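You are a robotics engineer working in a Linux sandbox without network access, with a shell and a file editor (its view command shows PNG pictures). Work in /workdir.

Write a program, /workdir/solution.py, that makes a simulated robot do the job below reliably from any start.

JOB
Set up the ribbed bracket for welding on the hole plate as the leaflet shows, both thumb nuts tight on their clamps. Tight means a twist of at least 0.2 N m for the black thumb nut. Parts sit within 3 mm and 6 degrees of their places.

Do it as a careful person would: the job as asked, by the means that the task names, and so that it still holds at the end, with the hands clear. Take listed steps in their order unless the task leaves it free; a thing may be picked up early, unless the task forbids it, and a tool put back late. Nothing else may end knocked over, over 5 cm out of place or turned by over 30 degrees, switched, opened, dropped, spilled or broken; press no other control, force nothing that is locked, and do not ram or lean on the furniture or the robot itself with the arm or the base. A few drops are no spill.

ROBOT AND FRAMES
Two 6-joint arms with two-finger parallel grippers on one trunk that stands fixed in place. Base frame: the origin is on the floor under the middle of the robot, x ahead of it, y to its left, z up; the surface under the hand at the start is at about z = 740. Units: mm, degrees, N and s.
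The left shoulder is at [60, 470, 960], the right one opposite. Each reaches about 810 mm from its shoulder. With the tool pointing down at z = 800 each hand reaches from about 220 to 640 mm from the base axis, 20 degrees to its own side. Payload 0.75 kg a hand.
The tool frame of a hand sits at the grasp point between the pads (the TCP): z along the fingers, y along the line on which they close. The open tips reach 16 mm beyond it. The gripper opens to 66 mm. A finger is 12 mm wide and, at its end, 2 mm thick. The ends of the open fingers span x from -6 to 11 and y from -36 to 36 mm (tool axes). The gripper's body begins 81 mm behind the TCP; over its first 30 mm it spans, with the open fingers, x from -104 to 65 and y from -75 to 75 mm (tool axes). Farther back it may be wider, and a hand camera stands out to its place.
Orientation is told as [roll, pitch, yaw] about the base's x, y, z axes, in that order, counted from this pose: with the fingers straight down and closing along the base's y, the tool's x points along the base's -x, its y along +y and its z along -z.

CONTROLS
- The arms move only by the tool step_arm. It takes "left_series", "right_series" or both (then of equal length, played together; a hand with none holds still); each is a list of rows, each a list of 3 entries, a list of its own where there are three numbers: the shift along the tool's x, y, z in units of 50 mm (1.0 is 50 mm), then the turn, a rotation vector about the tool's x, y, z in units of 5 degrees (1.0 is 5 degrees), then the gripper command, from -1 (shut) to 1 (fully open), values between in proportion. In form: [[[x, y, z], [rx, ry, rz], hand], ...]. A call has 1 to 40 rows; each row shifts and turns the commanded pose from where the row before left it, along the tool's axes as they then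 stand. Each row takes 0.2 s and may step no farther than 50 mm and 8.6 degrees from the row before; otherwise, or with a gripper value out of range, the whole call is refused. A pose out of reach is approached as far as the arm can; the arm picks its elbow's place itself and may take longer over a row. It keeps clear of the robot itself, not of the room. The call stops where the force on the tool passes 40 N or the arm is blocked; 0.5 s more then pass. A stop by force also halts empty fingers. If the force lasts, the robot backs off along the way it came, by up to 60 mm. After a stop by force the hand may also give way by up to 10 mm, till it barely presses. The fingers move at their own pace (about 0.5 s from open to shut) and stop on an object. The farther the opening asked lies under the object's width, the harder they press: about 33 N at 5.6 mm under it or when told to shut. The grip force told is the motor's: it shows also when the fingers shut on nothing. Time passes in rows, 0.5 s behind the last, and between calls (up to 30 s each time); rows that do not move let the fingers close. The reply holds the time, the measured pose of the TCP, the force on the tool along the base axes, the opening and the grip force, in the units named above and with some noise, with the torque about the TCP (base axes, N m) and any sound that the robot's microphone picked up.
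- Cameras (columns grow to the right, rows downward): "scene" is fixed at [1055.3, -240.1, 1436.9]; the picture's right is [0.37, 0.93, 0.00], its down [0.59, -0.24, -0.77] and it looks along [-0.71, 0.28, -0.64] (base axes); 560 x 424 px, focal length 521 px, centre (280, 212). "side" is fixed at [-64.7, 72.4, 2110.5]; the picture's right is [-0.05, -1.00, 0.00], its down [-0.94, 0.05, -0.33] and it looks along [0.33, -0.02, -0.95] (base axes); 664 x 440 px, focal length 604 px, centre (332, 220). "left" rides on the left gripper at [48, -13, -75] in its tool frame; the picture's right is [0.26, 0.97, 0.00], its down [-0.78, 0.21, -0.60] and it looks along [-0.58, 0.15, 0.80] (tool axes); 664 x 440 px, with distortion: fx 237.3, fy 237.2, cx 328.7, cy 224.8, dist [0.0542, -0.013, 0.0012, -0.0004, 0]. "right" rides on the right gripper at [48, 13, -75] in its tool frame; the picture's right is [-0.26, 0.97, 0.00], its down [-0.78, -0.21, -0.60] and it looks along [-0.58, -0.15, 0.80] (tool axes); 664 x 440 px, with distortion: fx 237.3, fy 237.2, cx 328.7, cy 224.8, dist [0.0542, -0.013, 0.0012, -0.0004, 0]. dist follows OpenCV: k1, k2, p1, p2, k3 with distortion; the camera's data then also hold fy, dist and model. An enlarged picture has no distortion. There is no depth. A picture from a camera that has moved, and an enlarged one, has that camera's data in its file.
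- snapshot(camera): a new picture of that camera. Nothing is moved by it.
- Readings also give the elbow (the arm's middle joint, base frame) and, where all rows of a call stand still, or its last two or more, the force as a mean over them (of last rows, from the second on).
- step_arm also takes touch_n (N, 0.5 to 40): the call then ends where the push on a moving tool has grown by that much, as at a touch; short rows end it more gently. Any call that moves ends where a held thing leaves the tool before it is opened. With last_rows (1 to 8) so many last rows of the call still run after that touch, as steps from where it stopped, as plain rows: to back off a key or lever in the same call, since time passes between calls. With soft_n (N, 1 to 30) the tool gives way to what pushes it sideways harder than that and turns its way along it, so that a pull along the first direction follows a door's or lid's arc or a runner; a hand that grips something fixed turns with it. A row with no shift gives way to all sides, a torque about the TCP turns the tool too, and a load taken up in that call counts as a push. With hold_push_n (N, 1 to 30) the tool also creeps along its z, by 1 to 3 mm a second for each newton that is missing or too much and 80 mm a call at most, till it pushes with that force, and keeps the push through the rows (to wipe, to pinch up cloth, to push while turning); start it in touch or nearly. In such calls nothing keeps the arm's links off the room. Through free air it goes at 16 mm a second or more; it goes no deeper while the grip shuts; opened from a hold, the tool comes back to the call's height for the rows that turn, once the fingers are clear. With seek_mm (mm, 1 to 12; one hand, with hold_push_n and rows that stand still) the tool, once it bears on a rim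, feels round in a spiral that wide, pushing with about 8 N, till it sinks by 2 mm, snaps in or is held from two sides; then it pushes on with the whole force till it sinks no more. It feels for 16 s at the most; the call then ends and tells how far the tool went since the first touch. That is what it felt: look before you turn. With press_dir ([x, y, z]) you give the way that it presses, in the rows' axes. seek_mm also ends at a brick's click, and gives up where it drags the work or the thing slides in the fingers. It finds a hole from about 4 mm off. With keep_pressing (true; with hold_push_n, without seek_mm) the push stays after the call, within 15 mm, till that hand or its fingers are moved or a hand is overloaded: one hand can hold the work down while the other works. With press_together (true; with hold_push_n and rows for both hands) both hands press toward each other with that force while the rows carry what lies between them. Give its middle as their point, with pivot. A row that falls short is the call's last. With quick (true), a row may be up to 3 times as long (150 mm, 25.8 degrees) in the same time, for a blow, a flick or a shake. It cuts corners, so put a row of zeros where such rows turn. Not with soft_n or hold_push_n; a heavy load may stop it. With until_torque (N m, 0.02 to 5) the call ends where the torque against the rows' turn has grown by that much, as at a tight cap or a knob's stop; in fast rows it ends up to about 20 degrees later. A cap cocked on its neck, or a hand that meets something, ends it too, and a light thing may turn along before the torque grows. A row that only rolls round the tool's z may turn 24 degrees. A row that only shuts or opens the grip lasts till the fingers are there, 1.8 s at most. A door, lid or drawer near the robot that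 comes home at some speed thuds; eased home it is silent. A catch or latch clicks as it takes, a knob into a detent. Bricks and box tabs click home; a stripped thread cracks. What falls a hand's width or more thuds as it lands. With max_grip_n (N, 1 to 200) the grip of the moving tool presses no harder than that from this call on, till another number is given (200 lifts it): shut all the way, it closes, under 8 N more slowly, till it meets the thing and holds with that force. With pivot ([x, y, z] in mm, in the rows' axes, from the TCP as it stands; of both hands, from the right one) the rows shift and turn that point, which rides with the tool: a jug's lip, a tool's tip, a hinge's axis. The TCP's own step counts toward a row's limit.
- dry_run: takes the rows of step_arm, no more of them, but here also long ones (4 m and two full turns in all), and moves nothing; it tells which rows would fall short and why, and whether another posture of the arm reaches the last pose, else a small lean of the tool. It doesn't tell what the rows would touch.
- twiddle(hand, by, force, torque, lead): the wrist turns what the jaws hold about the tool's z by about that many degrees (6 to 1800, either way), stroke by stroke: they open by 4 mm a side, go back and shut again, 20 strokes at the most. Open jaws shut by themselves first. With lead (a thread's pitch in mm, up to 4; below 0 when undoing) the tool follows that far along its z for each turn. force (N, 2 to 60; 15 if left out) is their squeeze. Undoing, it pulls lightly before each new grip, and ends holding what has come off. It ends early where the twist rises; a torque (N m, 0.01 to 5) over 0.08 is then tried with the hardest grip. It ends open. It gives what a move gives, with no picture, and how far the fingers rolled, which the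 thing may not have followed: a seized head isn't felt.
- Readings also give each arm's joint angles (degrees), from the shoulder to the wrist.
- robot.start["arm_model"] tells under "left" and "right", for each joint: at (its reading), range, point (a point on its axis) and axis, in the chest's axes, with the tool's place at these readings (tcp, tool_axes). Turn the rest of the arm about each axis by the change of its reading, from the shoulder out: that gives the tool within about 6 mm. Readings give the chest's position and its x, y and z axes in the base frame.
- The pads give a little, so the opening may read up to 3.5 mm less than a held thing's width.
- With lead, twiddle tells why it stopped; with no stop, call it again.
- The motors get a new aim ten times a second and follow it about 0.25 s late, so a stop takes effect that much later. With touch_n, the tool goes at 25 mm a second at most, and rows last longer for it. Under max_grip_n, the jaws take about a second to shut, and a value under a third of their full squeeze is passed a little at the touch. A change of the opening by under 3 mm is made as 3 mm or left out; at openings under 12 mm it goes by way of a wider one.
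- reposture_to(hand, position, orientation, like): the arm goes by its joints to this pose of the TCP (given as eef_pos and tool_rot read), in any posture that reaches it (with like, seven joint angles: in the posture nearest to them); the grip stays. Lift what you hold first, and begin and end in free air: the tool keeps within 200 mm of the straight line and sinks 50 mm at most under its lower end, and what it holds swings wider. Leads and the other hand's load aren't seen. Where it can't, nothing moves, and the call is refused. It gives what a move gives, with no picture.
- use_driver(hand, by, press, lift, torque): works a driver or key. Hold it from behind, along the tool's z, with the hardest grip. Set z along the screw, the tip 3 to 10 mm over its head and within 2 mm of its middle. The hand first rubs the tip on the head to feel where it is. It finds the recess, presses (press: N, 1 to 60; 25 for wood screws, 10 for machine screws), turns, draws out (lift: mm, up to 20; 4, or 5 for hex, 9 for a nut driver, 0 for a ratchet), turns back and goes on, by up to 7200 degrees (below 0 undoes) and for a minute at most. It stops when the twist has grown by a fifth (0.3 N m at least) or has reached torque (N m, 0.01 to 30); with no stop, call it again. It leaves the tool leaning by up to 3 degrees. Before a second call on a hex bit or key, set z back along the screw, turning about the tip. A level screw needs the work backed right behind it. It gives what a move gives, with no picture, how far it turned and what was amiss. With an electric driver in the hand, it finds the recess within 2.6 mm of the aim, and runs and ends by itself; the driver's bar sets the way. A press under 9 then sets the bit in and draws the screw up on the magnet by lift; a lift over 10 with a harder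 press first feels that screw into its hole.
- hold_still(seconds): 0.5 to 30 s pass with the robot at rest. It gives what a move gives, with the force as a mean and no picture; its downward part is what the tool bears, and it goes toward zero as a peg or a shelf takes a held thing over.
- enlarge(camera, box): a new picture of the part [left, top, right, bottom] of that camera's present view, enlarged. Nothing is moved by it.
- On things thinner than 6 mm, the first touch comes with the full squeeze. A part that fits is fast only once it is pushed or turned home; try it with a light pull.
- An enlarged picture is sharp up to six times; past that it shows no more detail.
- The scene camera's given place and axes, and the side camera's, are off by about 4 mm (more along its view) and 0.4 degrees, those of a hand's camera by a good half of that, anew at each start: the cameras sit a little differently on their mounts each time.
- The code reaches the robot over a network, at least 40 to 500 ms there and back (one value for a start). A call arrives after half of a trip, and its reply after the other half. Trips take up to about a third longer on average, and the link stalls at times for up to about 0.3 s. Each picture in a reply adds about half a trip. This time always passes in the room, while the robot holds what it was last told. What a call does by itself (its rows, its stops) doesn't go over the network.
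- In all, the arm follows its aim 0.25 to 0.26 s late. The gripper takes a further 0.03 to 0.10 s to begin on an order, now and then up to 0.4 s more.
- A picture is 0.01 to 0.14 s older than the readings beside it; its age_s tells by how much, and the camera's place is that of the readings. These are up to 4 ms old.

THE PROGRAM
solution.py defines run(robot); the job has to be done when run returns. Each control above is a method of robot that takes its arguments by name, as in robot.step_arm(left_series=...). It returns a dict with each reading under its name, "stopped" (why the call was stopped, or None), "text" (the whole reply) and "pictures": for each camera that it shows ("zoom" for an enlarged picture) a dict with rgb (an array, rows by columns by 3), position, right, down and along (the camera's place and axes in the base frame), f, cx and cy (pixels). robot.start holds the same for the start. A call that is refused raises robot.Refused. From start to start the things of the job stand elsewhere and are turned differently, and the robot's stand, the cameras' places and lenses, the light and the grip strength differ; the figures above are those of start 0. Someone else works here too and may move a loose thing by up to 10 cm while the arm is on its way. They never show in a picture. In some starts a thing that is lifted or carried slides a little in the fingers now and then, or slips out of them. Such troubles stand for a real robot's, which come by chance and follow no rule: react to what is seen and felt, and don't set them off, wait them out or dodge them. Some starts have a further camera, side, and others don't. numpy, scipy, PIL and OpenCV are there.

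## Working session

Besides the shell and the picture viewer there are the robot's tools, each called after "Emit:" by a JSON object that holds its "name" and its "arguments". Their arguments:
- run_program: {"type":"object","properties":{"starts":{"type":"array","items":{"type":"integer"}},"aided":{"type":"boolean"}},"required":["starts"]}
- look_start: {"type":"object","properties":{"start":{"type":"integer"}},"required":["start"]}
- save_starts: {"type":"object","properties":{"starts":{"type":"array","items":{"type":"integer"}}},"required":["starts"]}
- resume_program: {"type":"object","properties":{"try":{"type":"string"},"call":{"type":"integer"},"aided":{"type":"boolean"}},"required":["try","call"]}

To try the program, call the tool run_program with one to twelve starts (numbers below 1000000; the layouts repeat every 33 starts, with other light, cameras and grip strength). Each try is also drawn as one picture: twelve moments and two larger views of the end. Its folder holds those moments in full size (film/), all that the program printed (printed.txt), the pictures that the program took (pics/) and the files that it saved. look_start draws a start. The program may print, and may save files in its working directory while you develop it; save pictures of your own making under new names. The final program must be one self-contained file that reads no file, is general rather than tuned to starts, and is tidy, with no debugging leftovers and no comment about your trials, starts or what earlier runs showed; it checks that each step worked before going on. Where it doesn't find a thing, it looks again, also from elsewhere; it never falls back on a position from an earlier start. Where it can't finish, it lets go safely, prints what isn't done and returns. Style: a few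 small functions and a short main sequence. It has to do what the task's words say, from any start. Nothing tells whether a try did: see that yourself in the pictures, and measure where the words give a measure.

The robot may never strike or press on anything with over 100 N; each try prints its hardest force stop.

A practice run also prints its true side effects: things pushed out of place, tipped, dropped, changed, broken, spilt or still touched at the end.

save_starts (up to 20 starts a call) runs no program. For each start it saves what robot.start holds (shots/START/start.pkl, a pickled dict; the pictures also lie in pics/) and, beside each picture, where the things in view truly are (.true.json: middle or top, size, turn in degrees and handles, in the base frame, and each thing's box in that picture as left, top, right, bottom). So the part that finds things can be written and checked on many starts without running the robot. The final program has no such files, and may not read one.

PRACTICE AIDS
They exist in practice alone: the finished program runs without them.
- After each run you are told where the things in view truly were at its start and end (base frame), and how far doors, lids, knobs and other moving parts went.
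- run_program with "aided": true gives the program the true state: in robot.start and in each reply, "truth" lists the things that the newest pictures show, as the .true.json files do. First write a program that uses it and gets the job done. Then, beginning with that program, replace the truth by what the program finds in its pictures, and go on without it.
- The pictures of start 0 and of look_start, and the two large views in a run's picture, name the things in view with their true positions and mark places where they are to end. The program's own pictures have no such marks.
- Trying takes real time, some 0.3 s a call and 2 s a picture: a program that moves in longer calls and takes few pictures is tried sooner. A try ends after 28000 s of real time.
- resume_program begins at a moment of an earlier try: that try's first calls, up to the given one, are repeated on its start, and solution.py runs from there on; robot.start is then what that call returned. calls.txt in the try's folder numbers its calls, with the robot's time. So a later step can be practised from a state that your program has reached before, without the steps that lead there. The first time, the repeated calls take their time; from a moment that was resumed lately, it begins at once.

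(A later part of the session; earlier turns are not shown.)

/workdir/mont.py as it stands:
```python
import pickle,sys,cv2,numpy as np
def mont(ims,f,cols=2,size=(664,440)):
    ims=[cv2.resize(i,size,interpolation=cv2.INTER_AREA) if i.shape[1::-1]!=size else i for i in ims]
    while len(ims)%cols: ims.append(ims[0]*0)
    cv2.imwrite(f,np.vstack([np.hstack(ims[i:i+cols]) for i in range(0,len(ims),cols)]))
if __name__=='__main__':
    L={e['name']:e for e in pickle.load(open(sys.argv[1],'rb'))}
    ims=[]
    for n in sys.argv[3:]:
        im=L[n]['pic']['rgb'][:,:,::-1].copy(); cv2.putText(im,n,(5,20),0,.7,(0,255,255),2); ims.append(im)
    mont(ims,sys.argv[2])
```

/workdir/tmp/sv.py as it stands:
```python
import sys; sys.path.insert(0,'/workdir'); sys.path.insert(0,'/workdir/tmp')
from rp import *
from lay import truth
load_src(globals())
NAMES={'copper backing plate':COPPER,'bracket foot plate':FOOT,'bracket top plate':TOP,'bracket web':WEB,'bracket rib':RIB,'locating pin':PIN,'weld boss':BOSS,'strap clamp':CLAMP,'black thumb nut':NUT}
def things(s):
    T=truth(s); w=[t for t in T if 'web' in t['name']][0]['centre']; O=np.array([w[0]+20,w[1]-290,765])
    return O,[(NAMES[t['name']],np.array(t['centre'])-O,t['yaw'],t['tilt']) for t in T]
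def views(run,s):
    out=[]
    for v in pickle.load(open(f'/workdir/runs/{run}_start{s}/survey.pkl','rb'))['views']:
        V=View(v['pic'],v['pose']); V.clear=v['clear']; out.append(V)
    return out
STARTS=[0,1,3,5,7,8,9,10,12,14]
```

```bash
cd /workdir; cat src/c_vision.py src/f_find.py src/g_plan.py
```

```text
# ---------------------------------------------------------------- pictures and model fitting

BINS = 8
RANDOM = np.random.default_rng(1)


class View:
    """An undistorted picture, where it was taken from, and which of it the robot's blocks (sets of corners) hide."""

    def __init__(self, picture, pose, blocks=()):
        self.rgb, self.pose = picture["rgb"], pose
        self.f, self.centre = picture["f"], np.array([picture["cx"], picture["cy"]]) - 0.5
        self.image = cv2.GaussianBlur(np.log(self.rgb.astype(np.float32) + 30), (0, 0), 0.9)
        self.clear = np.zeros(self.rgb.shape[:2], np.uint8)
        self.clear[3:-3, 3:-3] = 1
        for corners in blocks:
            if apply(inv(pose), corners)[:, 2].min() < 5:
                continue
            hull = cv2.convexHull(self.pixels(corners).astype(np.int32))
            cv2.fillConvexPoly(self.clear, hull, 0)
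            cv2.polylines(self.clear, [hull], True, 0, 2 + int(self.f / 80))
        self.maps = {}

    def pixels(self, points):
        local = apply(inv(self.pose), points)
        return local[..., :2] / np.maximum(local[..., 2:], 1.0) * self.f + self.centre

    def index(self, pixels):
        rows, cols = self.clear.shape
        return (pixels[..., 1] + 0.5).clip(0, rows - 1).astype(int), (pixels[..., 0] + 0.5).clip(0, cols - 1).astype(int)

    def sees(self, points):
        return self.clear[self.index(self.pixels(points))] > 0

    def colours(self, points):
        return np.exp(self.image[self.index(self.pixels(points))]) - 29

    def scale(self, point):
        """Pixels to the mm."""
        return self.f / norm(point - self.pose[:3, 3])

    def edge_map(self, slack):
        """For each direction, how clear an edge lies within slack pixels: 0 to 255."""
        if 0 not in self.maps:
            dx, dy = cv2.Sobel(self.image, -1, 1, 0) / 8, cv2.Sobel(self.image, -1, 0, 1) / 8
            xx, xy, yy = (cv2.GaussianBlur((a * b).mean(2), (0, 0), 0.8) for a, b in ((dx, dx), (dx, dy), (dy, dy)))
            power = np.sqrt(np.hypot(xx - yy, 2 * xy))
            sharp = np.maximum(power - cv2.GaussianBlur(power, (0, 0), 2.5) - 0.4 * np.median(power), 0)
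            twice = np.arctan2(2 * xy, xx - yy)
            clarity = 255 * sharp / (sharp + 0.006) * self.clear
            self.maps[0] = [(clarity * np.maximum(np.cos(twice - 2 * np.pi * k / BINS), 0) ** 2).astype(np.uint8) for k in range(BINS)]
        if slack not in self.maps:
            disc = cv2.getStructuringElement(cv2.MORPH_ELLIPSE, (2 * slack - 1,) * 2)
            self.maps[slack] = np.stack([cv2.GaussianBlur(cv2.dilate(m, disc), (0, 0), 0.6 * slack) for m in self.maps[0]])
        return self.maps[slack]

    def nearest_edges(self, pixels, normals, reach):
        """Offset along the normal to the nearest edge, and that edge's strength from 0 to 1."""
        steps = np.arange(-reach - 4, reach + 4.1, 0.5)
        lines = pixels[:, None] + steps[:, None] * normals[:, None]
        across = normals[:, None, ::-1] * [1, -1]
        profile = sum(cv2.remap(self.image, (lines + k * across).astype(np.float32), None, cv2.INTER_LINEAR,
                                borderMode=cv2.BORDER_REPLICATE) for k in (-1.5, 0, 1.5)) / 3
        slope = np.sqrt(((profile[:, 2:] - profile[:, :-2]) ** 2).mean(2))
        left, mid, right = slope[:, 6:-8], slope[:, 7:-7], slope[:, 8:-6]
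        sharp = np.maximum(mid - np.minimum(slope[:, 1:-13], slope[:, 13:-1]) - 0.002, 0)
        strength = sharp / (sharp + 0.008) * ((mid >= left) & (mid > right))
        offsets = steps[8:-8] + 0.25 * (left - right) / np.minimum(left - 2 * mid + right, -1e-9)
        best = np.argmax(strength * np.exp(-(steps[8:-8] / reach) ** 2), axis=1)
        rows = np.arange(len(pixels))
        return offsets[rows, best].clip(-reach, reach), strength[rows, best]


def visible_edges(view, bodies, others=(), most=1200):
    """Points, pixels and picture normals of those edges of the bodies (shape, pose) that the view should show."""
    eye, found = view.pose[:3, 3], []
    for shape, pose in bodies:
        edges, local_eye = shape.edges, apply(inv(pose), eye)
        sight = local_eye - edges[:, :3]
        first, second = (sight * edges[:, 6:9]).sum(1) > 0, (sight * edges[:, 9:12]).sum(1) > 0
        edges = edges[np.where(edges[:, 12] > 0, first | second, first ^ second)]
        lifted = edges[:, :3] + 0.3 * unit(edges[:, 6:9] + edges[:, 9:12])
        found.append(np.c_[apply(pose, edges[:, :3]), edges[:, 3:6] @ pose[:3, :3].T, apply(pose, lifted)])
    found = np.vstack(found)
    pixels = view.pixels(found[:, :3])
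    along = view.pixels(found[:, :3] + found[:, 3:6]) - pixels
    length = norm(along, axis=1)
    keep = np.flatnonzero((view.clear[view.index(pixels)] > 0) & (RANDOM.random(len(found)) < length / min(1.5, np.median(length))))
    keep = thinned(keep, 2 * most)
    for shape, pose in [*bodies, *others]:
        keep = keep[~shape.hides(pose, found[keep, 6:], eye)]
    keep = thinned(keep, most)
    return found[keep, :3], pixels[keep], unit(along[keep])[:, ::-1] * [1, -1]


def thinned(items, most):
    return items[np.linspace(0, len(items) - 1, min(most, len(items))).astype(int)]


def direction_bins(normals):
    return np.round(np.arctan2(normals[..., 1], normals[..., 0]) / np.pi * BINS).astype(int) % BINS


def pixel_rates(view, points, about, spread):
    """How the points' pixels move with each column of spread, a step (shift, rotation vector) of one sigma."""
    moves = spread[:3].T + np.cross(np.radians(spread[3:].T), (points - about)[:, None])
    return (view.pixels(points[:, None] + 0.01 * moves) - view.pixels(points)[:, None]) / 0.01


def search_steps(view, pixels, normals, rates):
    """The few steps, in sigmas, that lay the most edge samples on edges: a coarse-to-fine random search."""
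    size, bins = rates.shape[1], direction_bins(normals)
    flat = rates.transpose(1, 0, 2).reshape(size, -1).astype(np.float32)
    metric = flat @ flat.T / len(pixels)
    width = np.sqrt(np.trace(metric))
    steps = np.vstack([np.zeros(size), RANDOM.normal(size=(int(np.clip(6 * width ** 2, 200, 2500)), size)) * 1.2])
    for slack in [s for s in (13, 8, 5, 3, 2, 1) if s <= max(2.0, width / 2.5)]:
        for _ in range(2):
            spots = pixels.astype(np.float32) + (steps.astype(np.float32) @ flat).reshape(len(steps), -1, 2)
            scores = view.edge_map(slack)[(bins, *view.index(spots))].mean(1) / 255 - 0.004 * (steps ** 2).sum(1)
            best = distinct(steps[np.argsort(-scores)[:250]], metric, slack, 8)
            jitter = np.linalg.cholesky(inv(metric * size / slack ** 2 + 2 * np.eye(size)))
            steps = np.vstack([best, *(b + RANDOM.normal(size=(70, size)) @ jitter.T for b in best)])
    return best[:3]


def distinct(steps, metric, apart, count):
    kept = []
    while len(steps) and len(kept) < count:
        kept.append(steps[0])
        away = steps - steps[0]
        steps = steps[((away @ metric) * away).sum(1) > apart ** 2]
    return np.array(kept)


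class Fit:
    """A step in sigmas of a spread, the weight (inverse covariance) that backs it, and the share of edges confirmed."""

    def __init__(self, about, spread, step=np.zeros(6), weight=np.eye(6), score=0.0, count=0):
        self.about, self.spread, self.step, self.weight, self.score, self.count = about, spread, step, weight, score, count
        self.motion = motion(spread @ step, about)


def settle_fit(view, bodies, others, about, spread, step):
    """Least squares on the nearest edges, from the given step in sigmas."""
    for reach in (3.0, 2.0):
        moved = motion(spread @ step, about)
        points, _, normals = visible_edges(view, [(shape, moved @ pose) for shape, pose in bodies], others)
        if len(points) < 12:
            return Fit(about, spread)
        points = apply(inv(moved), points)
        for _ in range(3):
            now = apply(motion(spread @ step, about), points)
            offsets, strength = view.nearest_edges(view.pixels(now), normals, reach)
            rates = (pixel_rates(view, now, about + spread[:3] @ step, spread) * normals[:, None]).sum(2)
            trust = strength / (1 + (offsets / (0.35 * reach)) ** 2) ** 2 * min(1, 300 / len(points))
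            weight = (rates.T * trust) @ rates + np.eye(6)
            step = step + np.linalg.solve(weight, (rates.T * trust) @ offsets - step)
    return Fit(about, spread, step, weight, np.mean(strength * np.exp(-offsets ** 2)) - 0.002 * step @ step, len(points))


def fit(view, bodies, about, spread, others=()):
    """Move the bodies as one, within the doubt given as spread about a point, till their edges lie on the picture's."""
    points, pixels, normals = visible_edges(view, bodies, others, most=200)
    if len(points) < 12:
        return Fit(about, spread)
    steps = search_steps(view, pixels, normals, pixel_rates(view, points, about, spread))
    return max((settle_fit(view, bodies, others, about, spread, step) for step in steps), key=lambda f: f.score)


def fused(fits):
    """What fits of the same thing in different views tell together."""
    weight = sum(f.weight - np.eye(6) for f in fits) + np.eye(6)
    step = np.linalg.solve(weight, sum(f.weight @ f.step for f in fits))
    return Fit(fits[0].about, fits[0].spread, step, weight, np.mean([f.score for f in fits]), sum(f.count for f in fits))


def sweep(view, shape, attitudes, spots, cell):
    """Lay the shape in each attitude on each of the spots, a cell apart; the best (score, pose) of each neighbourhood."""
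    tiles = spots[:, :2] // (30 + shape.radius) @ [1000, 1]
    found = []
    for tile in np.unique(tiles):
        near = spots[tiles == tile]
        centre = near.mean(0)
        edge_map = view.edge_map(min((2, 3, 5, 8, 13), key=lambda s: abs(s - 0.7 * cell * view.scale(centre))))
        options = []
        for attitude in attitudes:
            points, _, normals = visible_edges(view, [(shape, shift(*centre) @ attitude)], most=80)
            if len(points) >= 12:
                bins, index = direction_bins(normals), view.index(view.pixels(points + (near - centre)[:, None]))
                scores = (edge_map[(bins, *index)] - 0.4 * edge_map[(bins - BINS // 2, *index)]).mean(1) / 255
                options.append((scores.max(), shift(*near[scores.argmax()]) @ attitude))
        found += sorted(options, key=lambda option: -option[0])[:2]
    return sorted(found, key=lambda option: -option[0])


def grid(low, high, cell, z=0.0):
    x, y = np.meshgrid(*(np.arange(a, b, cell) for a, b in zip(low, high)))
    return np.c_[x.ravel(), y.ravel(), np.full(x.size, z)]


def camera_pose(picture):
    return frame(Rotation.from_matrix(np.c_[picture["right"], picture["down"], picture["along"]]).as_matrix(), picture["position"])


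def picture_of(robot, camera, pose, points):
    """An enlarged picture that takes in the points, from the camera that stands at the pose."""
    lens, local = robot.start["pictures"][camera], apply(inv(pose), points)
    size = np.array(lens["rgb"].shape[1::-1])
    pixels = (local[:, :2] / np.maximum(local[:, 2:], 1.0) * lens["f"] * 1.02 + [lens["cx"], lens["cy"]]).clip(0, size)
    half = size / 2 * np.clip(((np.ptp(pixels, axis=0) + 16) / size).max(), 1 / 6, 1)
    centre = np.clip((pixels.min(0) + pixels.max(0)) / 2, half, size - half)
    return robot.enlarge(camera=camera, box=[round(v) for v in (*(centre - half), *(centre + half))])["pictures"]["zoom"]


# ---------------------------------------------------------------- finding the parts

SURVEY_SPOTS = ((-170, 100), (-170, 340), (-20, 250), (30, 400), (170, 320), (140, 100))


def has_tint(colours, tint):
    red, green, blue = np.moveaxis(np.log(colours + 8), -1, 0)
    warm, yellow = red - green, green - blue
    grey = warm + yellow < 0.2
    return {"brass": yellow - warm > 0.2, "orange": (warm > 0.3) | (green > 5.35) & (yellow > 0.06),
            "steel": grey & (green > 4.0), "black": grey & (green < 5.0)}[tint]


def spins_freely(kind, pose):
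    return len(kind.turns) > 2 and abs(pose[2, 2]) > 0.95


def resting_doubt(kind, pose, sideways):
    """How far a part that was seen to rest in a pose may be from it."""
    upright = spins_freely(kind, pose) or kind.name in RACK_SLOTS and pose[2, 2] > 0.95
    turns = (0.6, 0.6, 0.01 if spins_freely(kind, pose) else 1.5) if upright else (4, 4, 1.5 * sideways)
    return doubt((sideways, sideways, 1.5 if upright else 1 + kind.shape.radius / 25), turns)


def guesses(view, kind, relief, area, apart):
    """The most likely poses of a kind of part in a view; with apart, only where it stands out by its colour."""
    small = kind.shape.radius < 50
    spots = grid(*area, 3 if small else 6)
    heights = relief.height(spots, 1)
    spots[:, 2] = heights if small else np.maximum(heights - 4, TABLE + 6)
    spots, found = spots[view.sees(spots) & ((heights < TABLE + 12) | (not apart))], []

    def tinted(centres, diameter):
        return has_tint(view.colours(centres[:, None] + np.c_[circle(diameter)[::5], np.zeros(8)]), kind.tint).sum(1)
    for rest in kind.rests:
        middle = apply(rest, kind.shape.middle)
        likely = spots[tinted(spots + middle, 12 if small else 40) >= 5]
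        if apart:
            likely = likely[tinted(likely + middle, 2 * kind.shape.radius + 10 if small else 110) <= (3 if small else 6)]
        yaws = [0] if spins_freely(kind, rest) else np.arange(0, 360, 15) if small else np.arange(0, 180, 7.5)
        found += [(score, pose, view) for score, pose in sweep(view, kind.shape, turn(2, yaws) @ rest, likely, 3 if small else 6)[:4]]
    return found


def stands_out(view, kind, pose):
    """From 0 to 1: how well the part's colour fills its outline, and ends there."""
    inside, middle = apply(pose, thinned(kind.shape.solid, 80)), apply(pose, kind.shape.middle)
    rim = apply(pose, kind.shape.corners)
    rim = rim[cv2.convexHull(view.pixels(rim).astype(np.float32), returnPoints=False)[:, 0]]
    outward = unit(np.cross(np.cross(middle - view.pose[:3, 3], rim - middle), middle - view.pose[:3, 3]))
    filled, spilled = (has_tint(view.colours(p[view.sees(p)]), kind.tint).sum() / max(view.sees(p).sum(), 1) for p in (inside, rim + 4 * outward))
    return min(filled / 0.8, 1) * (1 - 0.6 * spilled)


def judge(views, kind, pose, others):
    """How well the views that show a part confirm it in a pose, and that pose as they see it."""
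    middle, body = apply(pose, kind.shape.middle), [(kind.shape, pose)]
    showing = [view for view in views if view.sees(apply(pose, thinned(kind.shape.solid, 80))).mean() > 0.55]
    fits = [fit(view, body, middle, doubt(2, 0.3), others) for view in showing]
    weights = [min(f.count, 150) for f in fits]
    if sum(weights) < 25:
        return 0, pose
    scores = [f.score * (0.4 + 0.6 * stands_out(view, kind, f.motion @ pose)) for f, view in zip(fits, showing)]
    return np.average(scores, weights=weights), fused(fits).motion @ pose


def overlaps(kind, pose, bodies):
    inside = apply(pose, thinned(kind.shape.solid, 200))
    return any((shape.distance(apply(inv(there), inside)) < 0).mean() > 0.15 for shape, there in bodies)


def identify(cell, kind, views, area, apart):
    """Give the lost parts of a kind the poses at which the views show such parts."""
    lost = [part for part in cell.parts if part.kind is kind and part.pose is None]
    if not lost:
        return
    poses, known = RACK_SLOTS.get(kind.name, []), cell.bodies() + cell.phantoms.get(kind, [])
    if not (poses and apart):
        relief = cell.relief()
        ranked = sorted((guess for view in views for guess in guesses(view, kind, relief, area, apart)), key=lambda guess: -guess[0])
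        ranked = [guess for guess in ranked if not overlaps(kind, guess[1], known)][:10 + 6 * len(lost)]
        fits = [(fit(view, [(kind.shape, pose)], apply(pose, kind.shape.middle), resting_doubt(kind, pose, 3.5)), pose) for _, pose, view in ranked]
        poses = poses + [f.motion @ pose for f, pose in sorted(fits, key=lambda pair: -pair[0].score)[:4 + 4 * len(lost)] if f.score > 0.35]
    for score, pose in sorted((judge(views, kind, pose, cell.bodies()) for pose in poses), key=lambda option: -option[0]):
        note("option", kind.name, score, apply(pose, kind.shape.middle), pose[:3, 2])  #D
        least = 0.25 if kind.name in RACK_SLOTS and pose[2, 2] > 0.95 else 0.42 if apart else 0.3
        if lost and score > least and not overlaps(kind, pose, cell.bodies() + cell.phantoms.get(kind, [])):
            lost.pop().pose = pose
# ---------------------------------------------------------------- planning grasps and routes

HOVER = 45.0
DETOUR = 6.0  # what it counts for to change hands, or to set a part down on the way


def tool_costs(arm, tools, openings, relief):
    """What speaks against each pose of the tool: a lean, awkward joints and, given a relief, little room."""
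    lean = angle(tools[..., :3, 2], -UP)
    costs = np.where(lean < 60, (lean / 35) ** 2, np.inf)
    good = np.isfinite(costs)
    costs[good] += (strain(arm.solve(tools[good])) + strain(arm.solve(shift(0, 0, HOVER) @ tools[good]))) / 2
    good = np.isfinite(costs)
    if relief and good.any():
        openings, tools = np.broadcast_to(openings, good.shape)[good], tools[good]
        room = np.concatenate([(relief.room(apply(tools[k:k + 100], gripper_skin(openings[k:k + 100]))) - SKIN_ROOM).min(1)
                               for k in range(0, len(tools), 100)])
        costs[good] += np.where(room > 0.3, 3 * ramp(-room, -4, 0) ** 2, np.inf) + into_leaflet(*arm.balls(arm.solve(tools))) / 15
    return costs


def grasp_costs(arm, kind, pose, grasps, relief=None, side=0):
    """For each grasp of a part in a pose, the least cost over the part's symmetries, and that pose of the tool.

    With a side, the whole gripper has to keep to that half of the part.
    """
    local, openings = kind.turns[:, None] @ [grasp.pose for grasp in grasps], [grasp.opening for grasp in grasps]
    costs = tool_costs(arm, pose @ local, openings, relief)
    if side:
        costs[(side * apply(local, HULL)[..., 0]).min(-1) < 2.5] = np.inf
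    if kind is NUT and pose[2, 3] > 10:
        costs = np.max([np.roll(costs, -k, 0) for k in range(-4, 1)], 0)
    best = costs.argmin(0), np.arange(len(grasps))
    return costs[best], pose @ local[best]


def finish_costs(cell, arm, part, place, grasps):
    """The costs and the poses of the tool for letting a part go in its place."""
    relief = cell.relief(part, also=[(part.kind.shape, place)])
    costs, tools = grasp_costs(arm, part.kind, shift(0, 0, part.kind.drop) @ place, grasps, relief)
    return costs, shift(0, 0, -part.kind.drop) @ tools


def stopovers(cell, part, arm):
    """Poses in which an arm may leave a part on the way, and whether that is in the air, for the other hand to take."""
    kind, relief = part.kind, cell.relief(part)
    if kind.shape.radius > 35:
        for x, y, yaw in itertools.product((340, 410), (-50, 0, 50), (-40, -20, 0, 20, 40)):
            yield shift(*apply(arm.base, (x, y, 850))) @ turn(2, yaw - 90 * arm.side), True
    spots = apply(arm.base, grid((270, -200), (560, 201), 12))
    spots[:, 2] = TABLE
    for rest in kind.rests:
        for yaw in [0] if spins_freely(kind, rest) else range(0, 360, 45):
            attitude = turn(2, yaw) @ rest
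            corners = apply(attitude, thinned(kind.shape.solid, 60))
            free = spots[(relief.height(spots[:, None] + np.vstack([corners, corners + 12 * unit(corners)]), -1) <= TABLE).all(1)]
            for ideal in apply(arm.base, [(360, 0, 740), (400, 120, 740), (400, -120, 740)]) if len(free) else ():
                yield shift(*free[norm(free - ideal, axis=1).argmin()]) @ attitude, False


class Leg:
    """A planned move of a part by one arm with one grasp, as far as the pose `end` of the tool."""

    def __init__(self, cost, arm, grasp, end, then):
        self.cost, self.arm, self.grasp, self.end, self.then = cost, arm, grasp, end, then


def detour(cell, part, arm, grasps, so_far, finishes, stopover, relief):
    """The best way on by a stopover, for an arm that holds a part in one of the grasps."""
    (pose, aloft), kind = stopover, part.kind
    costs, tools = grasp_costs(arm, kind, pose, grasps, relief, -aloft)
    best, onward = np.argmin(so_far + costs), np.inf
    for taker in [arm.other] if aloft else cell.arms:
        useful = np.flatnonzero(np.isfinite(finishes[taker]))
        if len(useful) and np.isfinite(so_far + costs).any():
            takes, _ = grasp_costs(taker, kind, pose, [kind.grasps[k] for k in useful], relief, aloft)
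            onward = min(onward, (takes + finishes[taker][useful]).min())
    rolls = 0 if aloft or np.allclose(pose[2, :3], kind.rests[0][2, :3]) and kind not in (WEB, RIB) else DETOUR
    return Leg(DETOUR + rolls + so_far[best] + costs[best] + onward, arm, grasps[best], tools[best], "hand over" if aloft else "set down")


def best_leg(cell, part, place, options):
    """The best next move, out of options (arm, grasps, their costs so far): to the part's place or to a stopover."""
    kind, legs = part.kind, []
    for arm, grasps, so_far in options:
        costs, tools = finish_costs(cell, arm, part, place, grasps)
        best = np.argmin(so_far + costs)
        legs.append(Leg(so_far[best] + costs[best], arm, grasps[best], tools[best], "fit"))
    if min(leg.cost for leg in legs) > DETOUR + 4:
        finishes = {arm: finish_costs(cell, arm, part, place, kind.grasps)[0] + [grasp.cost for grasp in kind.grasps] for arm in cell.arms}
        trials = [(*option, finishes, stopover) for option in options for stopover in stopovers(cell, part, option[0])]
        bounds = np.array([detour(cell, part, *trial, None).cost for trial in trials])
        for k in np.argsort(bounds)[:25]:
            if bounds[k] + 1 < min(leg.cost for leg in legs):
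                legs.append(detour(cell, part, *trials[k], cell.relief(part, also=[(kind.shape, trials[k][-1][0])])))
    return min(legs, key=lambda leg: leg.cost)


def plan_pick(cell, part, place, arms, side=0):
    """The first leg for a part that one of the arms has yet to take, and the pose of the tool that takes it."""
    kind, options, tools = part.kind, [], {}
    relief = cell.relief(part, also=[part.body])
    for arm in arms:
        costs, poses = grasp_costs(arm, kind, part.pose, kind.grasps, relief, side)
        costs += [grasp.cost for grasp in kind.grasps] + part.failures * RANDOM.random(len(costs))
        useful = np.flatnonzero(np.isfinite(costs))
        tools.update({(arm, kind.grasps[k]): poses[k] for k in useful})
        if len(useful):
            options.append((arm, [kind.grasps[k] for k in useful], costs[useful]))
    if not options:
        return Leg(np.inf, None, None, None, None), None
    leg = best_leg(cell, part, place, options)
    return leg, tools[leg.arm, leg.grasp]
```

```bash
cd /workdir; ls runs exp tmp; cat runs/019*/log.txt | cut -c1-220 | tail -150
```

```text
exp:
body.py
ik.py
ik2.py
land.py
survey.py

runs:
002_start0
004_start0
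005_start0
006_start0
007_start10
008_start0
008_start33
008_start66
009_start0
010_start0
011_start0
012_start0
012_start1
012_start14
013_start0
013_start14
014_start0
015_start0
016_start0
016_start1
017_start0
018_start0
018_start1
018_start10
018_start12
018_start14
018_start3
018_start5
018_start7
018_start8
018_start9
019_start0
020_start0
020_start5
021_start0
021_start33
021_start66
021_start99
022_start0
022_start33
022_start66
022_start99

tmp:
a.png
b.png
b1.py
b2.py
b3.py
b4.py
b5.py
band_288.pkl
band_404.pkl
f1.py
g1.py
g2.py
g3.py
g4.py
g5.py
g6.py
g7.py
g8.py
ga.txt
geo1.pkl
geo2.pkl
geo3.pkl
id1.py
id2.py
id2_1055.pkl
id3.py
id4.py
id5.txt
id6.txt
id_1039.pkl
id_1055.pkl
id_778.pkl
idres.pkl
k1.py
k2.py
k3.py
k4.py
k5.py
k6.py
k7.py
lay.py
m0.png
m18.png
m9.png
mont.py
o1.txt
o2.txt
p1.py
p2.py
p3.py
plot.py
ps.txt
ramp.pkl
ramp2.pkl
rect.py
src_old
sv.py
t1.py
t2.py
t3.py
t4.py
tr.py
tr2.py
vt.py
[157 t347 cpu50] settle right 3 0.56 [ 0.06  0.49  0.88  0.1  -0.07 -0.05]
[158 t348 cpu50] settle right 4 0.94 [-0.23  0.49  0.48  0.   -0.07  0.25]
[159 t350 cpu50] settle right 5 0.77 [-0.23  0.49  0.68  0.   -0.07  0.15]
[160 t351 cpu50] settle right 6 0.90 [ 0.45  0.2  -0.32  0.2   0.02 -0.19]
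[161 t351 cpu50] register right #62 score 0.60 n630 [ 0.06 -0.02  0.01 -0.03  0.01 -0.  ]
[162 t351 cpu50] register left #63 score 0.69 n685 [-0.1   0.09 -0.19  0.04  0.06  0.  ]
[162 t351 cpu50] held copper plate #64 score 0.79 n308 [-0.    0.63  0.41 -0.81 -0.2   0.05]
[162 t351 cpu50] held copper plate #65 score 0.70 n445 [ 0.16  0.43  0.04 -0.58 -0.07 -0.08]
[162 t351 cpu50] lined copper plate 30 0.90 1.67
[162 t351 cpu50] settle right 0 0.90 [ 0.5  -0.09 -0.52  0.77  0.07 -0.2 ]
[163 t354 cpu50] settle right 1 2.18 [ 1.56  0.82  2.21  0.18 -0.38 -0.17]
[164 t356 cpu50] settle right 2 1.53 [-0.74 -0.79 -1.39 -0.13 -0.04  0.24]
[165 t358 cpu50] settle right 3 1.51 [-0.35 -1.28 -2.48 -0.23 -0.04 -0.16]
[166 t359 cpu50] settle right 4 1.33 [-0.94 -0.4  -0.2  -0.03  0.14  0.14]
[167 t361 cpu50] settle right 5 1.34 [-0.63 -0.89 -0.58 -0.23  0.13 -0.16]
[168 t363 cpu50] settle right 6 1.28 [0.37 1.1  2.19 0.17 0.05 0.08]
[169 t363 cpu50] register right #66 score 0.60 n642 [-0.11 -0.03  0.06 -0.05  0.02 -0.03]
[170 t363 cpu51] register left #67 score 0.69 n697 [ 0.    0.18  0.05  0.02 -0.    0.05]
[170 t363 cpu51] held copper plate #68 score 0.81 n305 [ 0.01  0.45  0.24 -0.28 -0.18  0.07]
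[170 t363 cpu51] held copper plate #69 score 0.69 n422 [ 0.17 -0.25 -0.24  0.15  0.03  0.15]
[170 t363 cpu51] lined copper plate 30 1.29 2.59
[170 t363 cpu51] settle right 0 1.30 [0.25 1.22 2.34 0.12 0.03 0.04]
[171 t366 cpu51] settle right 1 1.40 [ 0.24  1.32  1.34  0.12 -0.14  0.04]
[172 t367 cpu51] settle right 2 0.67 [ 0.04  0.62  0.35  0.02  0.03 -0.06]
[173 t369 cpu51] settle right 3 1.11 [ 0.53  0.83  0.45  0.13 -0.14 -0.06]
[174 t370 cpu51] settle right 4 1.58 [-0.96  0.11  0.04 -0.08  0.11  0.29]
[175 t372 cpu51] settle right 5 1.01 [-0.19 -0.47 -1.94  0.03 -0.06 -0.1 ]
[176 t373 cpu51] settle right 6 0.56 [-0.06 -0.18 -0.74 -0.18 -0.06  0.09]
[177 t373 cpu51] register right #70 score 0.60 n660 [-0.19 -0.11 -0.    0.    0.03 -0.  ]
[178 t373 cpu51] register left #71 score 0.71 n692 [-0.01  0.01 -0.01  0.01  0.01  0.01]
[178 t373 cpu51] held copper plate #72 score 0.81 n309 [ 0.04  0.59  0.24 -0.33 -0.08  0.06]
[178 t373 cpu51] held copper plate #73 score 0.70 n448 [ 0.28  0.41 -0.11 -0.07 -0.17 -0.09]
[178 t373 cpu52] lined copper plate 30 0.70 1.07
[178 t373 cpu52] settle right 0 4.54 [-0.23 -0.51 -8.85 -0.1   0.07  0.08]
[179 t377 cpu52] settle right 1 0.74 [-0.1   0.67  0.23  0.2   0.07 -0.03]
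[179 t377 cpu52] insert copper plate 23.00 21.71 [-7.3 -6.5 -4.8] (np.float64(0.7398117835086547), np.float64(0.3775878150890257))
[179 t377 cpu52] settle right 0 4.63 [-0.1   0.67 -8.94  0.2   0.07 -0.03]
[180 t379 cpu52] settle right 1 0.73 [-0.26  0.45  1.25  0.1  -0.03  0.11]
[180 t379 cpu52] insert copper plate 13.83 11.56 [10.1 11.2 -6.3] (np.float64(0.6913102170897782), np.float64(0.17909467382571798))
[180 t379 cpu52] settle right 0 4.04 [-0.26  0.45 -7.93  0.1  -0.03  0.11]
[181 t381 cpu52] settle right 1 0.86 [-0.32 -0.57 -1.43 -0.11  0.14 -0.1 ]
[181 t381 cpu52] insert copper plate 4.66 5.12 [-1.9 -2.1 -3.5] (np.float64(0.8075279759147868), np.float64(0.25003258210281487))
[182 t383 cpu52] pressed 5.02 [ 8.   7.5 -1.3]
[184 t384 cpu52] register right #74 score 0.59 n486 [-0.48 -0.33 -0.04 -0.15  0.08 -0.05]
[185 t384 cpu52] register left #75 score 0.70 n757 [ 0.02  0.06 -0.17  0.01  0.08  0.04]
[185 t384 cpu52] held copper plate #76 score 0.88 n254 [ 0.01  0.52  0.27 -0.26 -0.17  0.08]
[185 t384 cpu52] held copper plate #77 score 0.82 n282 [ 0.26  0.34 -0.18 -0.09 -0.82 -0.26]
[185 t384 cpu52] inserted copper plate 0.80 4.57 4.66
[185 t384 cpu52] settle right 0 13.54 [-0.29 -0.39 26.63 -0.15  0.49 -0.17]
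[186 t388 cpu52] settle right 1 1.48 [-1.31 -0.51  2.89 -0.03  0.07  0.02]
[186 t388 cpu52] settle right 0 1.46 [-1.31 -0.51 -0.11 -0.03  0.07  0.02]
[187 t389 cpu52] settle right 1 1.16 [ 0.29  0.89  1.59  0.17 -0.19 -0.14]
[188 t391 cpu52] settle right 2 2.05 [-1.71  0.38  0.87  0.17  0.25  0.12]
[189 t392 cpu52] settle right 3 0.55 [-0.01 -0.51 -0.21 -0.03 -0.18  0.06]
[190 t394 cpu52] settle right 4 0.40 [-0.   -0.21 -0.71 -0.03  0.07 -0.09]
[191 t394 cpu52] register right #78 score 0.60 n607 [ 0.58  0.4  -0.    0.1  -0.06  0.02]
[192 t394 cpu53] register left #79 score 0.70 n686 [ 0.09 -0.07  0.1   0.02 -0.01 -0.01]
[192 t394 cpu53] held copper plate #80 score 0.79 n309 [ 0.07  0.24  0.02 -0.26  0.57  0.01]
[192 t394 cpu53] held copper plate #81 score 0.70 n441 [ 0.28  0.03 -0.2  -0.01  0.77 -0.22]
[192 t394 cpu53] lined copper plate 30 0.62 1.14
[192 t394 cpu53] settle right 0 4.57 [ 0.39  0.23 -8.69  0.04 -0.8  -0.01]
[193 t397 cpu53] settle right 1 0.49 [-0.14 -0.02  0.68 -0.17 -0.12 -0.13]
[193 t397 cpu53] insert copper plate 23.00 21.37 [ 5.2  6.1 -6.4] (np.float64(0.32944958752674885), np.float64(0.35650044960353))
[193 t397 cpu53] settle right 0 4.42 [-0.14 -0.02 -8.44 -0.17 -0.12 -0.13]
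[194 t400 cpu53] settle right 1 1.13 [ 0.39  1.05  0.23  0.02 -0.03  0.01]
[194 t400 cpu53] insert copper plate 13.89 12.65 [ 0.6  1.5 -5. ] (np.float64(1.1340601504780627), np.float64(0.04414849671952226))
[194 t400 cpu53] settle right 0 4.46 [ 0.39  1.05 -8.88  0.02 -0.03  0.01]
[195 t402 cpu53] settle right 1 0.87 [-0.09 -0.18 -1.5  -0.09  0.13 -0.1 ]
[195 t402 cpu53] insert copper plate 4.78 5.30 [-4.  -2.7 -4.8] (np.float64(0.3525731339680009), np.float64(0.21574309146072324))
[196 t403 cpu53] pressed 5.22 [ 3.8  4.4 -1.5]
[198 t404 cpu53] register right #82 score 0.63 n462 [-0.04 -0.1   0.15 -0.15  0.05  0.03]
[199 t404 cpu53] register left #83 score 0.72 n759 [ 0.08  0.07 -0.12  0.02  0.06  0.03]
[199 t404 cpu53] held copper plate #84 score 0.88 n253 [-0.01  0.7   0.21 -0.36 -0.34  0.09]
[199 t404 cpu54] held copper plate #85 score 0.81 n283 [ 0.3   0.44 -0.19 -0.21 -0.81 -0.18]
[199 t404 cpu54] inserted copper plate 0.81 3.71 4.78
[204 t412 cpu54] register right #86 score 0.58 n940 [ 0.5   0.24  0.16  0.08 -0.11 -0.01]
[204 t412 cpu54] confirm copper plate #87 score 0.90 n361 [-0.39  0.25  0.49 -0.23  0.21  0.04]
[204 t412 cpu54] confirmed copper plate (np.float64(0.5419761290071723), np.float64(0.9803540707863532))
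[204 t412 cpu54] CHECKPOINT foot plate call 204
[204 t412 cpu54] plan foot plate 2.53 ('right', 'fit', array([0. , 0. , 2.5]), 56, np.float64(29.822507482573428), np.float64(29.99999999999998))
[206 t416 cpu54] close foot plate #88 score 0.67 n644 [ 1.1   0.39  1.26  0.36 -0.35 -0.21]
[206 t416 cpu54] settle right 0 18.24 [ -0.43   2.35 -36.5    0.16  -0.1   -0.11]
[207 t419 cpu54] settle right 1 2.56 [ 0.93  0.19  5.08  0.28 -0.54 -0.02]
[208 t421 cpu54] settle right 2 0.54 [-0.15 -0.51 -0.09 -0.02  0.06 -0.07]
[208 t421 cpu54] settle right 0 6.02 [ -0.15  -0.51 -12.04  -0.02   0.06  -0.07]
[209 t423 cpu54] settle right 1 1.94 [ 1.45  0.41  3.88  0.05 -0.55 -0.03]
[210 t425 cpu54] settle right 2 0.56 [ 0.05  0.52  0.29  0.16 -0.2  -0.03]
[211 t427 cpu54] gripped right 55.80 56 [ 0.35 -0.42  0.   -0.16  0.11  0.18]
[213 t430 cpu54] held foot plate #89 score 0.63 n504 [-0.21  0.22 -0.14  0.01  0.3   0.07]
[213 t430 cpu54] leg foot plate 1.27 fit
[216 t436 cpu55] register right #90 score 0.64 n601 [-0.2   0.17 -0.31  0.06  0.06  0.03]
[217 t436 cpu55] register left #91 score 0.55 n903 [-0.06  0.01 -0.21  0.02  0.05  0.  ]
[217 t436 cpu55] held foot plate #92 score 0.68 n501 [ 0.15  0.3   0.5  -0.21  0.37  0.12]
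[217 t436 cpu55] held foot plate #93 score 0.72 n511 [ 0.14 -0.02  0.27 -0.1   0.08  0.01]
[217 t436 cpu55] settle right 0 5.61 [  3.43  -3.61 -10.93  -0.15   0.    -0.3 ]
[218 t439 cpu55] settle right 1 1.87 [ 0.41  0.14  3.45 -0.16  0.08  0.31]
[219 t441 cpu55] settle right 2 1.13 [-0.02 -0.95 -0.34 -0.25 -0.    0.17]
[220 t443 cpu55] settle right 3 0.50 [-0.33 -0.04 -0.85  0.05  0.17 -0.02]
[221 t443 cpu56] register right #94 score 0.62 n668 [ 0.09 -0.05  0.02 -0.01 -0.   -0.  ]
[222 t443 cpu56] register left #95 score 0.55 n828 [-0.    0.03  0.03  0.03  0.01  0.01]
[222 t443 cpu56] held foot plate #96 score 0.68 n502 [ 0.09  0.22  0.07 -0.14  0.29  0.04]
[222 t443 cpu56] held foot plate #97 score 0.71 n478 [ 0.36 -0.01 -0.17  0.04  0.15  0.01]
[222 t443 cpu56] lined foot plate 26 0.37 0.91
[222 t443 cpu56] settle right 0 4.46 [-0.32 -0.09 -8.84  0.04 -0.04 -0.02]
[223 t446 cpu56] settle right 1 0.98 [ 0.52  0.68  1.15  0.13 -0.21  0.06]
[223 t446 cpu56] insert foot plate 19.00 16.83 [-3.2 -3.  -5.2] (np.float64(0.9828899538047344), np.float64(0.32890095508616213))
[223 t446 cpu56] settle right 0 3.83 [ 0.52  0.68 -7.35  0.13 -0.21  0.06]
[224 t448 cpu56] settle right 1 1.40 [-0.65 -0.26  2.73  0.03  0.04  0.1 ]
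[224 t448 cpu56] insert foot plate 10.50 6.77 [15.3 16.9 -8.6] (np.float64(0.8873077408978381), np.float64(0.06429784380913262))
[224 t448 cpu56] settle right 0 2.92 [-0.65 -0.26 -5.77  0.03  0.04  0.1 ]
[225 t450 cpu56] settle right 1 2.40 [-0.52 -0.36 -4.26 -0.27  0.03 -0.21]
[225 t450 cpu56] insert foot plate 2.00 5.30 [-7.8 -8.7 -2.6] (np.float64(1.0010669346135201), np.float64(0.4891087671275045))
[225 t450 cpu56] settle right 0 12.09 [-0.52 -0.36 23.74 -0.27  0.03 -0.21]
[226 t452 cpu56] STOPPED step_arm stopped in row 5 (right hand): the force on the tool passed its limit at 40 N (the readings are from after the stop); the commanded pose is now the measured one
[226 t452 cpu56] Traceback (most recent call last):
  File "solution.py", line 1656, in run
    body(robot)
    ~~~~^^^^^^^
  File "solution.py", line 1571, in run
    install(cell, kind, place)
    ~~~~~~~^^^^^^^^^^^^^^^^^^^
  File "solution.py", line 1555, in install
    advance(cell, part, place)
    ~~~~~~~^^^^^^^^^^^^^^^^^^^
  File "solution.py", line 1540, in advance
    fit_in(cell, holder, place, leg.end)
    ~~~~~~^^^^^^^^^^^^^^^^^^^^^^^^^^^^^^
  File "solution.py", line 1481, in fit_in
    hold_at(arm, place, kind.entry + 6, 0.0, tries=1, free=False)
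    ~~~~~~~^^^^^^^^^^^^^^^^^^^^^^^^^^^^^^^^^^^^^^^^^^^^^^^^^^^^^^
  File "solution.py", line 1409, in hold_at
    return arm.settle(tool, within, apply(arm.hold, kind.shape.corners), **options)
           ~~~~~~~~~~^^^^^^^^^^^^^^^^^^^^^^^^^^^^^^^^^^^^^^^^^^^^^^^^^^^^^^^^^^^^^^
  File "solution.py", line 861, in settle
    self.move(tool, 8, free)
    ~~~~~~~~~^^^^^^^^^^^^^^^
  File "solution.py", line 851, in move
    self.follow(paced(path, pace), free)
    ~~~~~~~~~~~^^^^^^^^^^^^^^^^^^^^^^^^^
  File "solution.py", line 836, in follow
    self.order([*aims, aims[-1], aims[-1], self.neutral(path[-1])])
    ~~~~~~~~~~^^^^^^^^^^^^^^^^^^^^^^^^^^^^^^^^^^^^^^^^^^^^^^^^^^^^^
  File "solution.py", line 828, in order
    self.call("step_arm", **{self.name + "_series": rows[first:first + 40]}, **options)
    ~~~~~~~~~^^^^^^^^^^^^^^^^^^^^^^^^^^^^^^^^^^^^^^^^^^^^^^^^^^^^^^^^^^^^^^^^^^^^^^^^^^
  File "solution.py", line 723, in call
    raise Mishap(f"the {self.name} arm stopped short: {reply['stopped'] or 'out of reach'}")
<run_path>.Mishap: the right arm stopped short: stopped in row 5 (right hand): the force on the tool passed its limit at 40 N (the readings are from after the stop); the commanded pose is now the measured one

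[226 t452 cpu56] end
```

View /workdir/start0/pics/000_side.png

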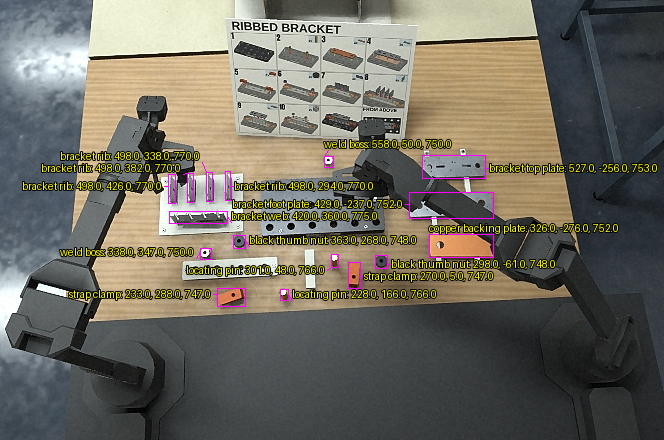

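```bash
cd /workdir; cat exp/land.py; cat rp.py ov.py tmp/p1.py; ls shots | head -50
```

```text
F0 = np.array([0.12, 0.15, 0.35, 0.15, 0.13, 0.05]); F1 = np.array([0, 0.09, 0.0, 0, 0, 0])


def follow(self, path, free=True):
    mode = DEV["mode"]
    scale = 0.02 if mode in (0,) else 0.1
    ways = np.tanh(np.diff(path, axis=0, prepend=[self.q]) / 0.02)
    total = path[-1] - self.q
    last = path[-1] - (path[-4] if len(path) > 3 else self.q)
    ways[-1] = np.tanh(last / 0.02)
    if mode != 0:
        ways *= np.tanh((abs(path - self.q).max(0) / 0.1) ** 3)
    friction = (F0 + F1 * abs(sum(torques(path, self.load)))) * self.k
    aims = self.neutral(path) + friction * ways
    before = self.q
    end = self.neutral(path[-1])
    if mode in (0, 2):
        self.order([*aims, aims[-1], aims[-1], end])
    elif mode == 1:
        self.order([*aims, aims[-1]])
    elif mode == 3:
        w = np.where(abs(ways[-1]) > 0.1, np.sign(ways[-1]), 1)
        self.order([*aims, *(end + w * (friction[-1] + 0.25) * a for a in (1, 1, -0.9, -0.9, 0.8, 0.8, -0.65, -0.65, 0.5, 0.5, -0.3, 0.1, 0))])
    elif mode == 4:
        jig = np.array([0, 0, 0, 0, 0, 0.8])
        self.order([*aims, *(aims[-1] + jig * a for a in (1, -1, 1, -1, 0.5, 0))])
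    miss = (path[-1] - self.q).clip(-0.5, 0.5)
    trace(self, before, path, ways[-1], aims[-1], free)
    TRACE[-1]["mode"] = mode
    self.trim += 0.1 * miss * abs(ways[-1])
    self.k = (self.k + 0.05 * miss * ways[-1] / friction[-1].clip(0.2)).clip(0.5, 1.8)


def run(robot):
    cell = Cell(robot)
    Arm.follow = follow
    seed = int(os.getcwd().split("start")[-1])
    rng = np.random.default_rng(seed)
    arm = cell.arms[seed % 2]
    for a in cell.arms:
        a.reposture(PARKED)
        a.k = np.ones(6)
    out = []
    DEV["mode"] = 1
    for i in range(8):
        while True:
            tool = shift(rng.uniform(-60, 20), rng.uniform(-120, 120), 120) @ turn(2, rng.uniform(0, 360)) @ turn(1, rng.uniform(0, 30)) @ turn(2, rng.uniform(0, 360)) @ DOWN
            if strain(arm.solve(tool)) < 1.5 and strain(arm.solve(shift(0, 0, 30) @ tool)) < 1.5 and abs(arm.solve(tool)[5]) < 100: break
        arm.follow(paced(np.linspace(arm.q, arm.solve(shift(0, 0, 15) @ tool), 12), 40))
        for mode in rng.permutation(5):
            DEV["mode"] = 1
            arm.move(motion(np.r_[rng.normal(size=3) * 2, rng.normal(size=3) * .5], tool[:3, 3]) @ shift(0, 0, 15) @ tool, 20)
            DEV["mode"] = mode
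            rec = []
            for h in (6, 6, 0):
                arm.move(shift(0, 0, h) @ tool, 8)
                rec.append(gap(shift(0, 0, h) @ tool, arm.pose))
            out.append((mode, rec))
        pickle.dump(out, open("land.pkl", "wb"))
    say(arm.trim, arm.k)
"""Helpers to read a try's records."""
import pickle,glob,cv2,numpy as np,sys
np.set_printoptions(precision=2,suppress=True,linewidth=220)
def rdir(n): return '/workdir/runs/'+n.replace('_','_start')
def replies(n,pics=False):
    out=[]
    with open(rdir(n)+'/replies.pkl','rb') as f:
        while True:
            try: name,args,r=pickle.load(f)
            except Exception: break
            if pics:
                for p in r['pictures'].values(): p['rgb']=cv2.imdecode(p['rgb'],1)
            out.append((name,args,r))
    return out
def load_src(g,extra=()):
    for f in sorted(glob.glob('/workdir/src/*.py'))+list(extra): exec(compile(open(f).read(),f,'exec'),g)
"""ov.py RUN n n n ... -> tmp/a.png"""
import sys,cv2,glob
from mont import mont
d=glob.glob('/workdir/runs/'+sys.argv[1].replace('_','_start'))[0]
ns=[]
for a in sys.argv[2:]:
    ns+=list(range(int(a.split('-')[0]),int(a.split('-')[1])+1)) if '-' in a else [int(a)]
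ims=[cv2.imread(f'{d}/ov/{n:03d}.jpg') for n in ns]
mont([i for i in ims if i is not None],'/workdir/tmp/a.png',1 if len(ims)==1 else 2 if len(ims)<=4 else 3)
exec(open('/workdir/tmp/sv.py').read())
import time
def note(*a): pass
def truecell(s):
    O,T=things(s)
    class R: start=pickle.load(open(f'/workdir/shots/{s}/start.pkl','rb'))
    cell=Cell(R)
    for a in cell.arms: a.base=shift(*-O)
    free=list(cell.parts)
    for k,c,yaw,tilt in T:
        p=[p for p in free if p.kind is k][0]; free.remove(p)
        R_=turn(2,yaw)@turn(1,tilt)
        mid=(k.shape.corners.min(0)+k.shape.corners.max(0))/2
        p.pose=shift(*c)@R_@shift(*-mid)
    return cell
if __name__=='__main__':
  for s in map(int,sys.argv[1:]):
    cell=truecell(s); out=[]
    for kind,places in LEAFLET:
        for place in places:
            part=min((p for p in cell.parts if p.kind is kind and p.place is None),key=lambda p:p.middle[1])
            t=time.process_time(); leg,tool=plan_pick(cell,part,place,cell.arms); t=time.process_time()-t
            out.append(f"{kind.name.split()[-1 if 'plate' not in kind.name else 0]} {leg.cost:.1f}"+(f" {leg.arm.name[0]} {angle(tool[:3,2],-UP):.0f}>{angle(leg.end[:3,2],-UP):.0f}"+('' if leg.then=='fit' else ' '+leg.then.upper()) if np.isfinite(leg.cost) else '')+(f' {t:.0f}s' if t>2 else ''))
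            part.pose=part.place=place
    print(s,things(s)[0][:2],' | '.join(out))
0
1
10
11
12
13
14
15
16
17
18
19
2
3
33
34
35
36
37
38
39
4
40
41
42
43
44
45
46
47
48
49
5
50
51
52
6
7
8
9
```

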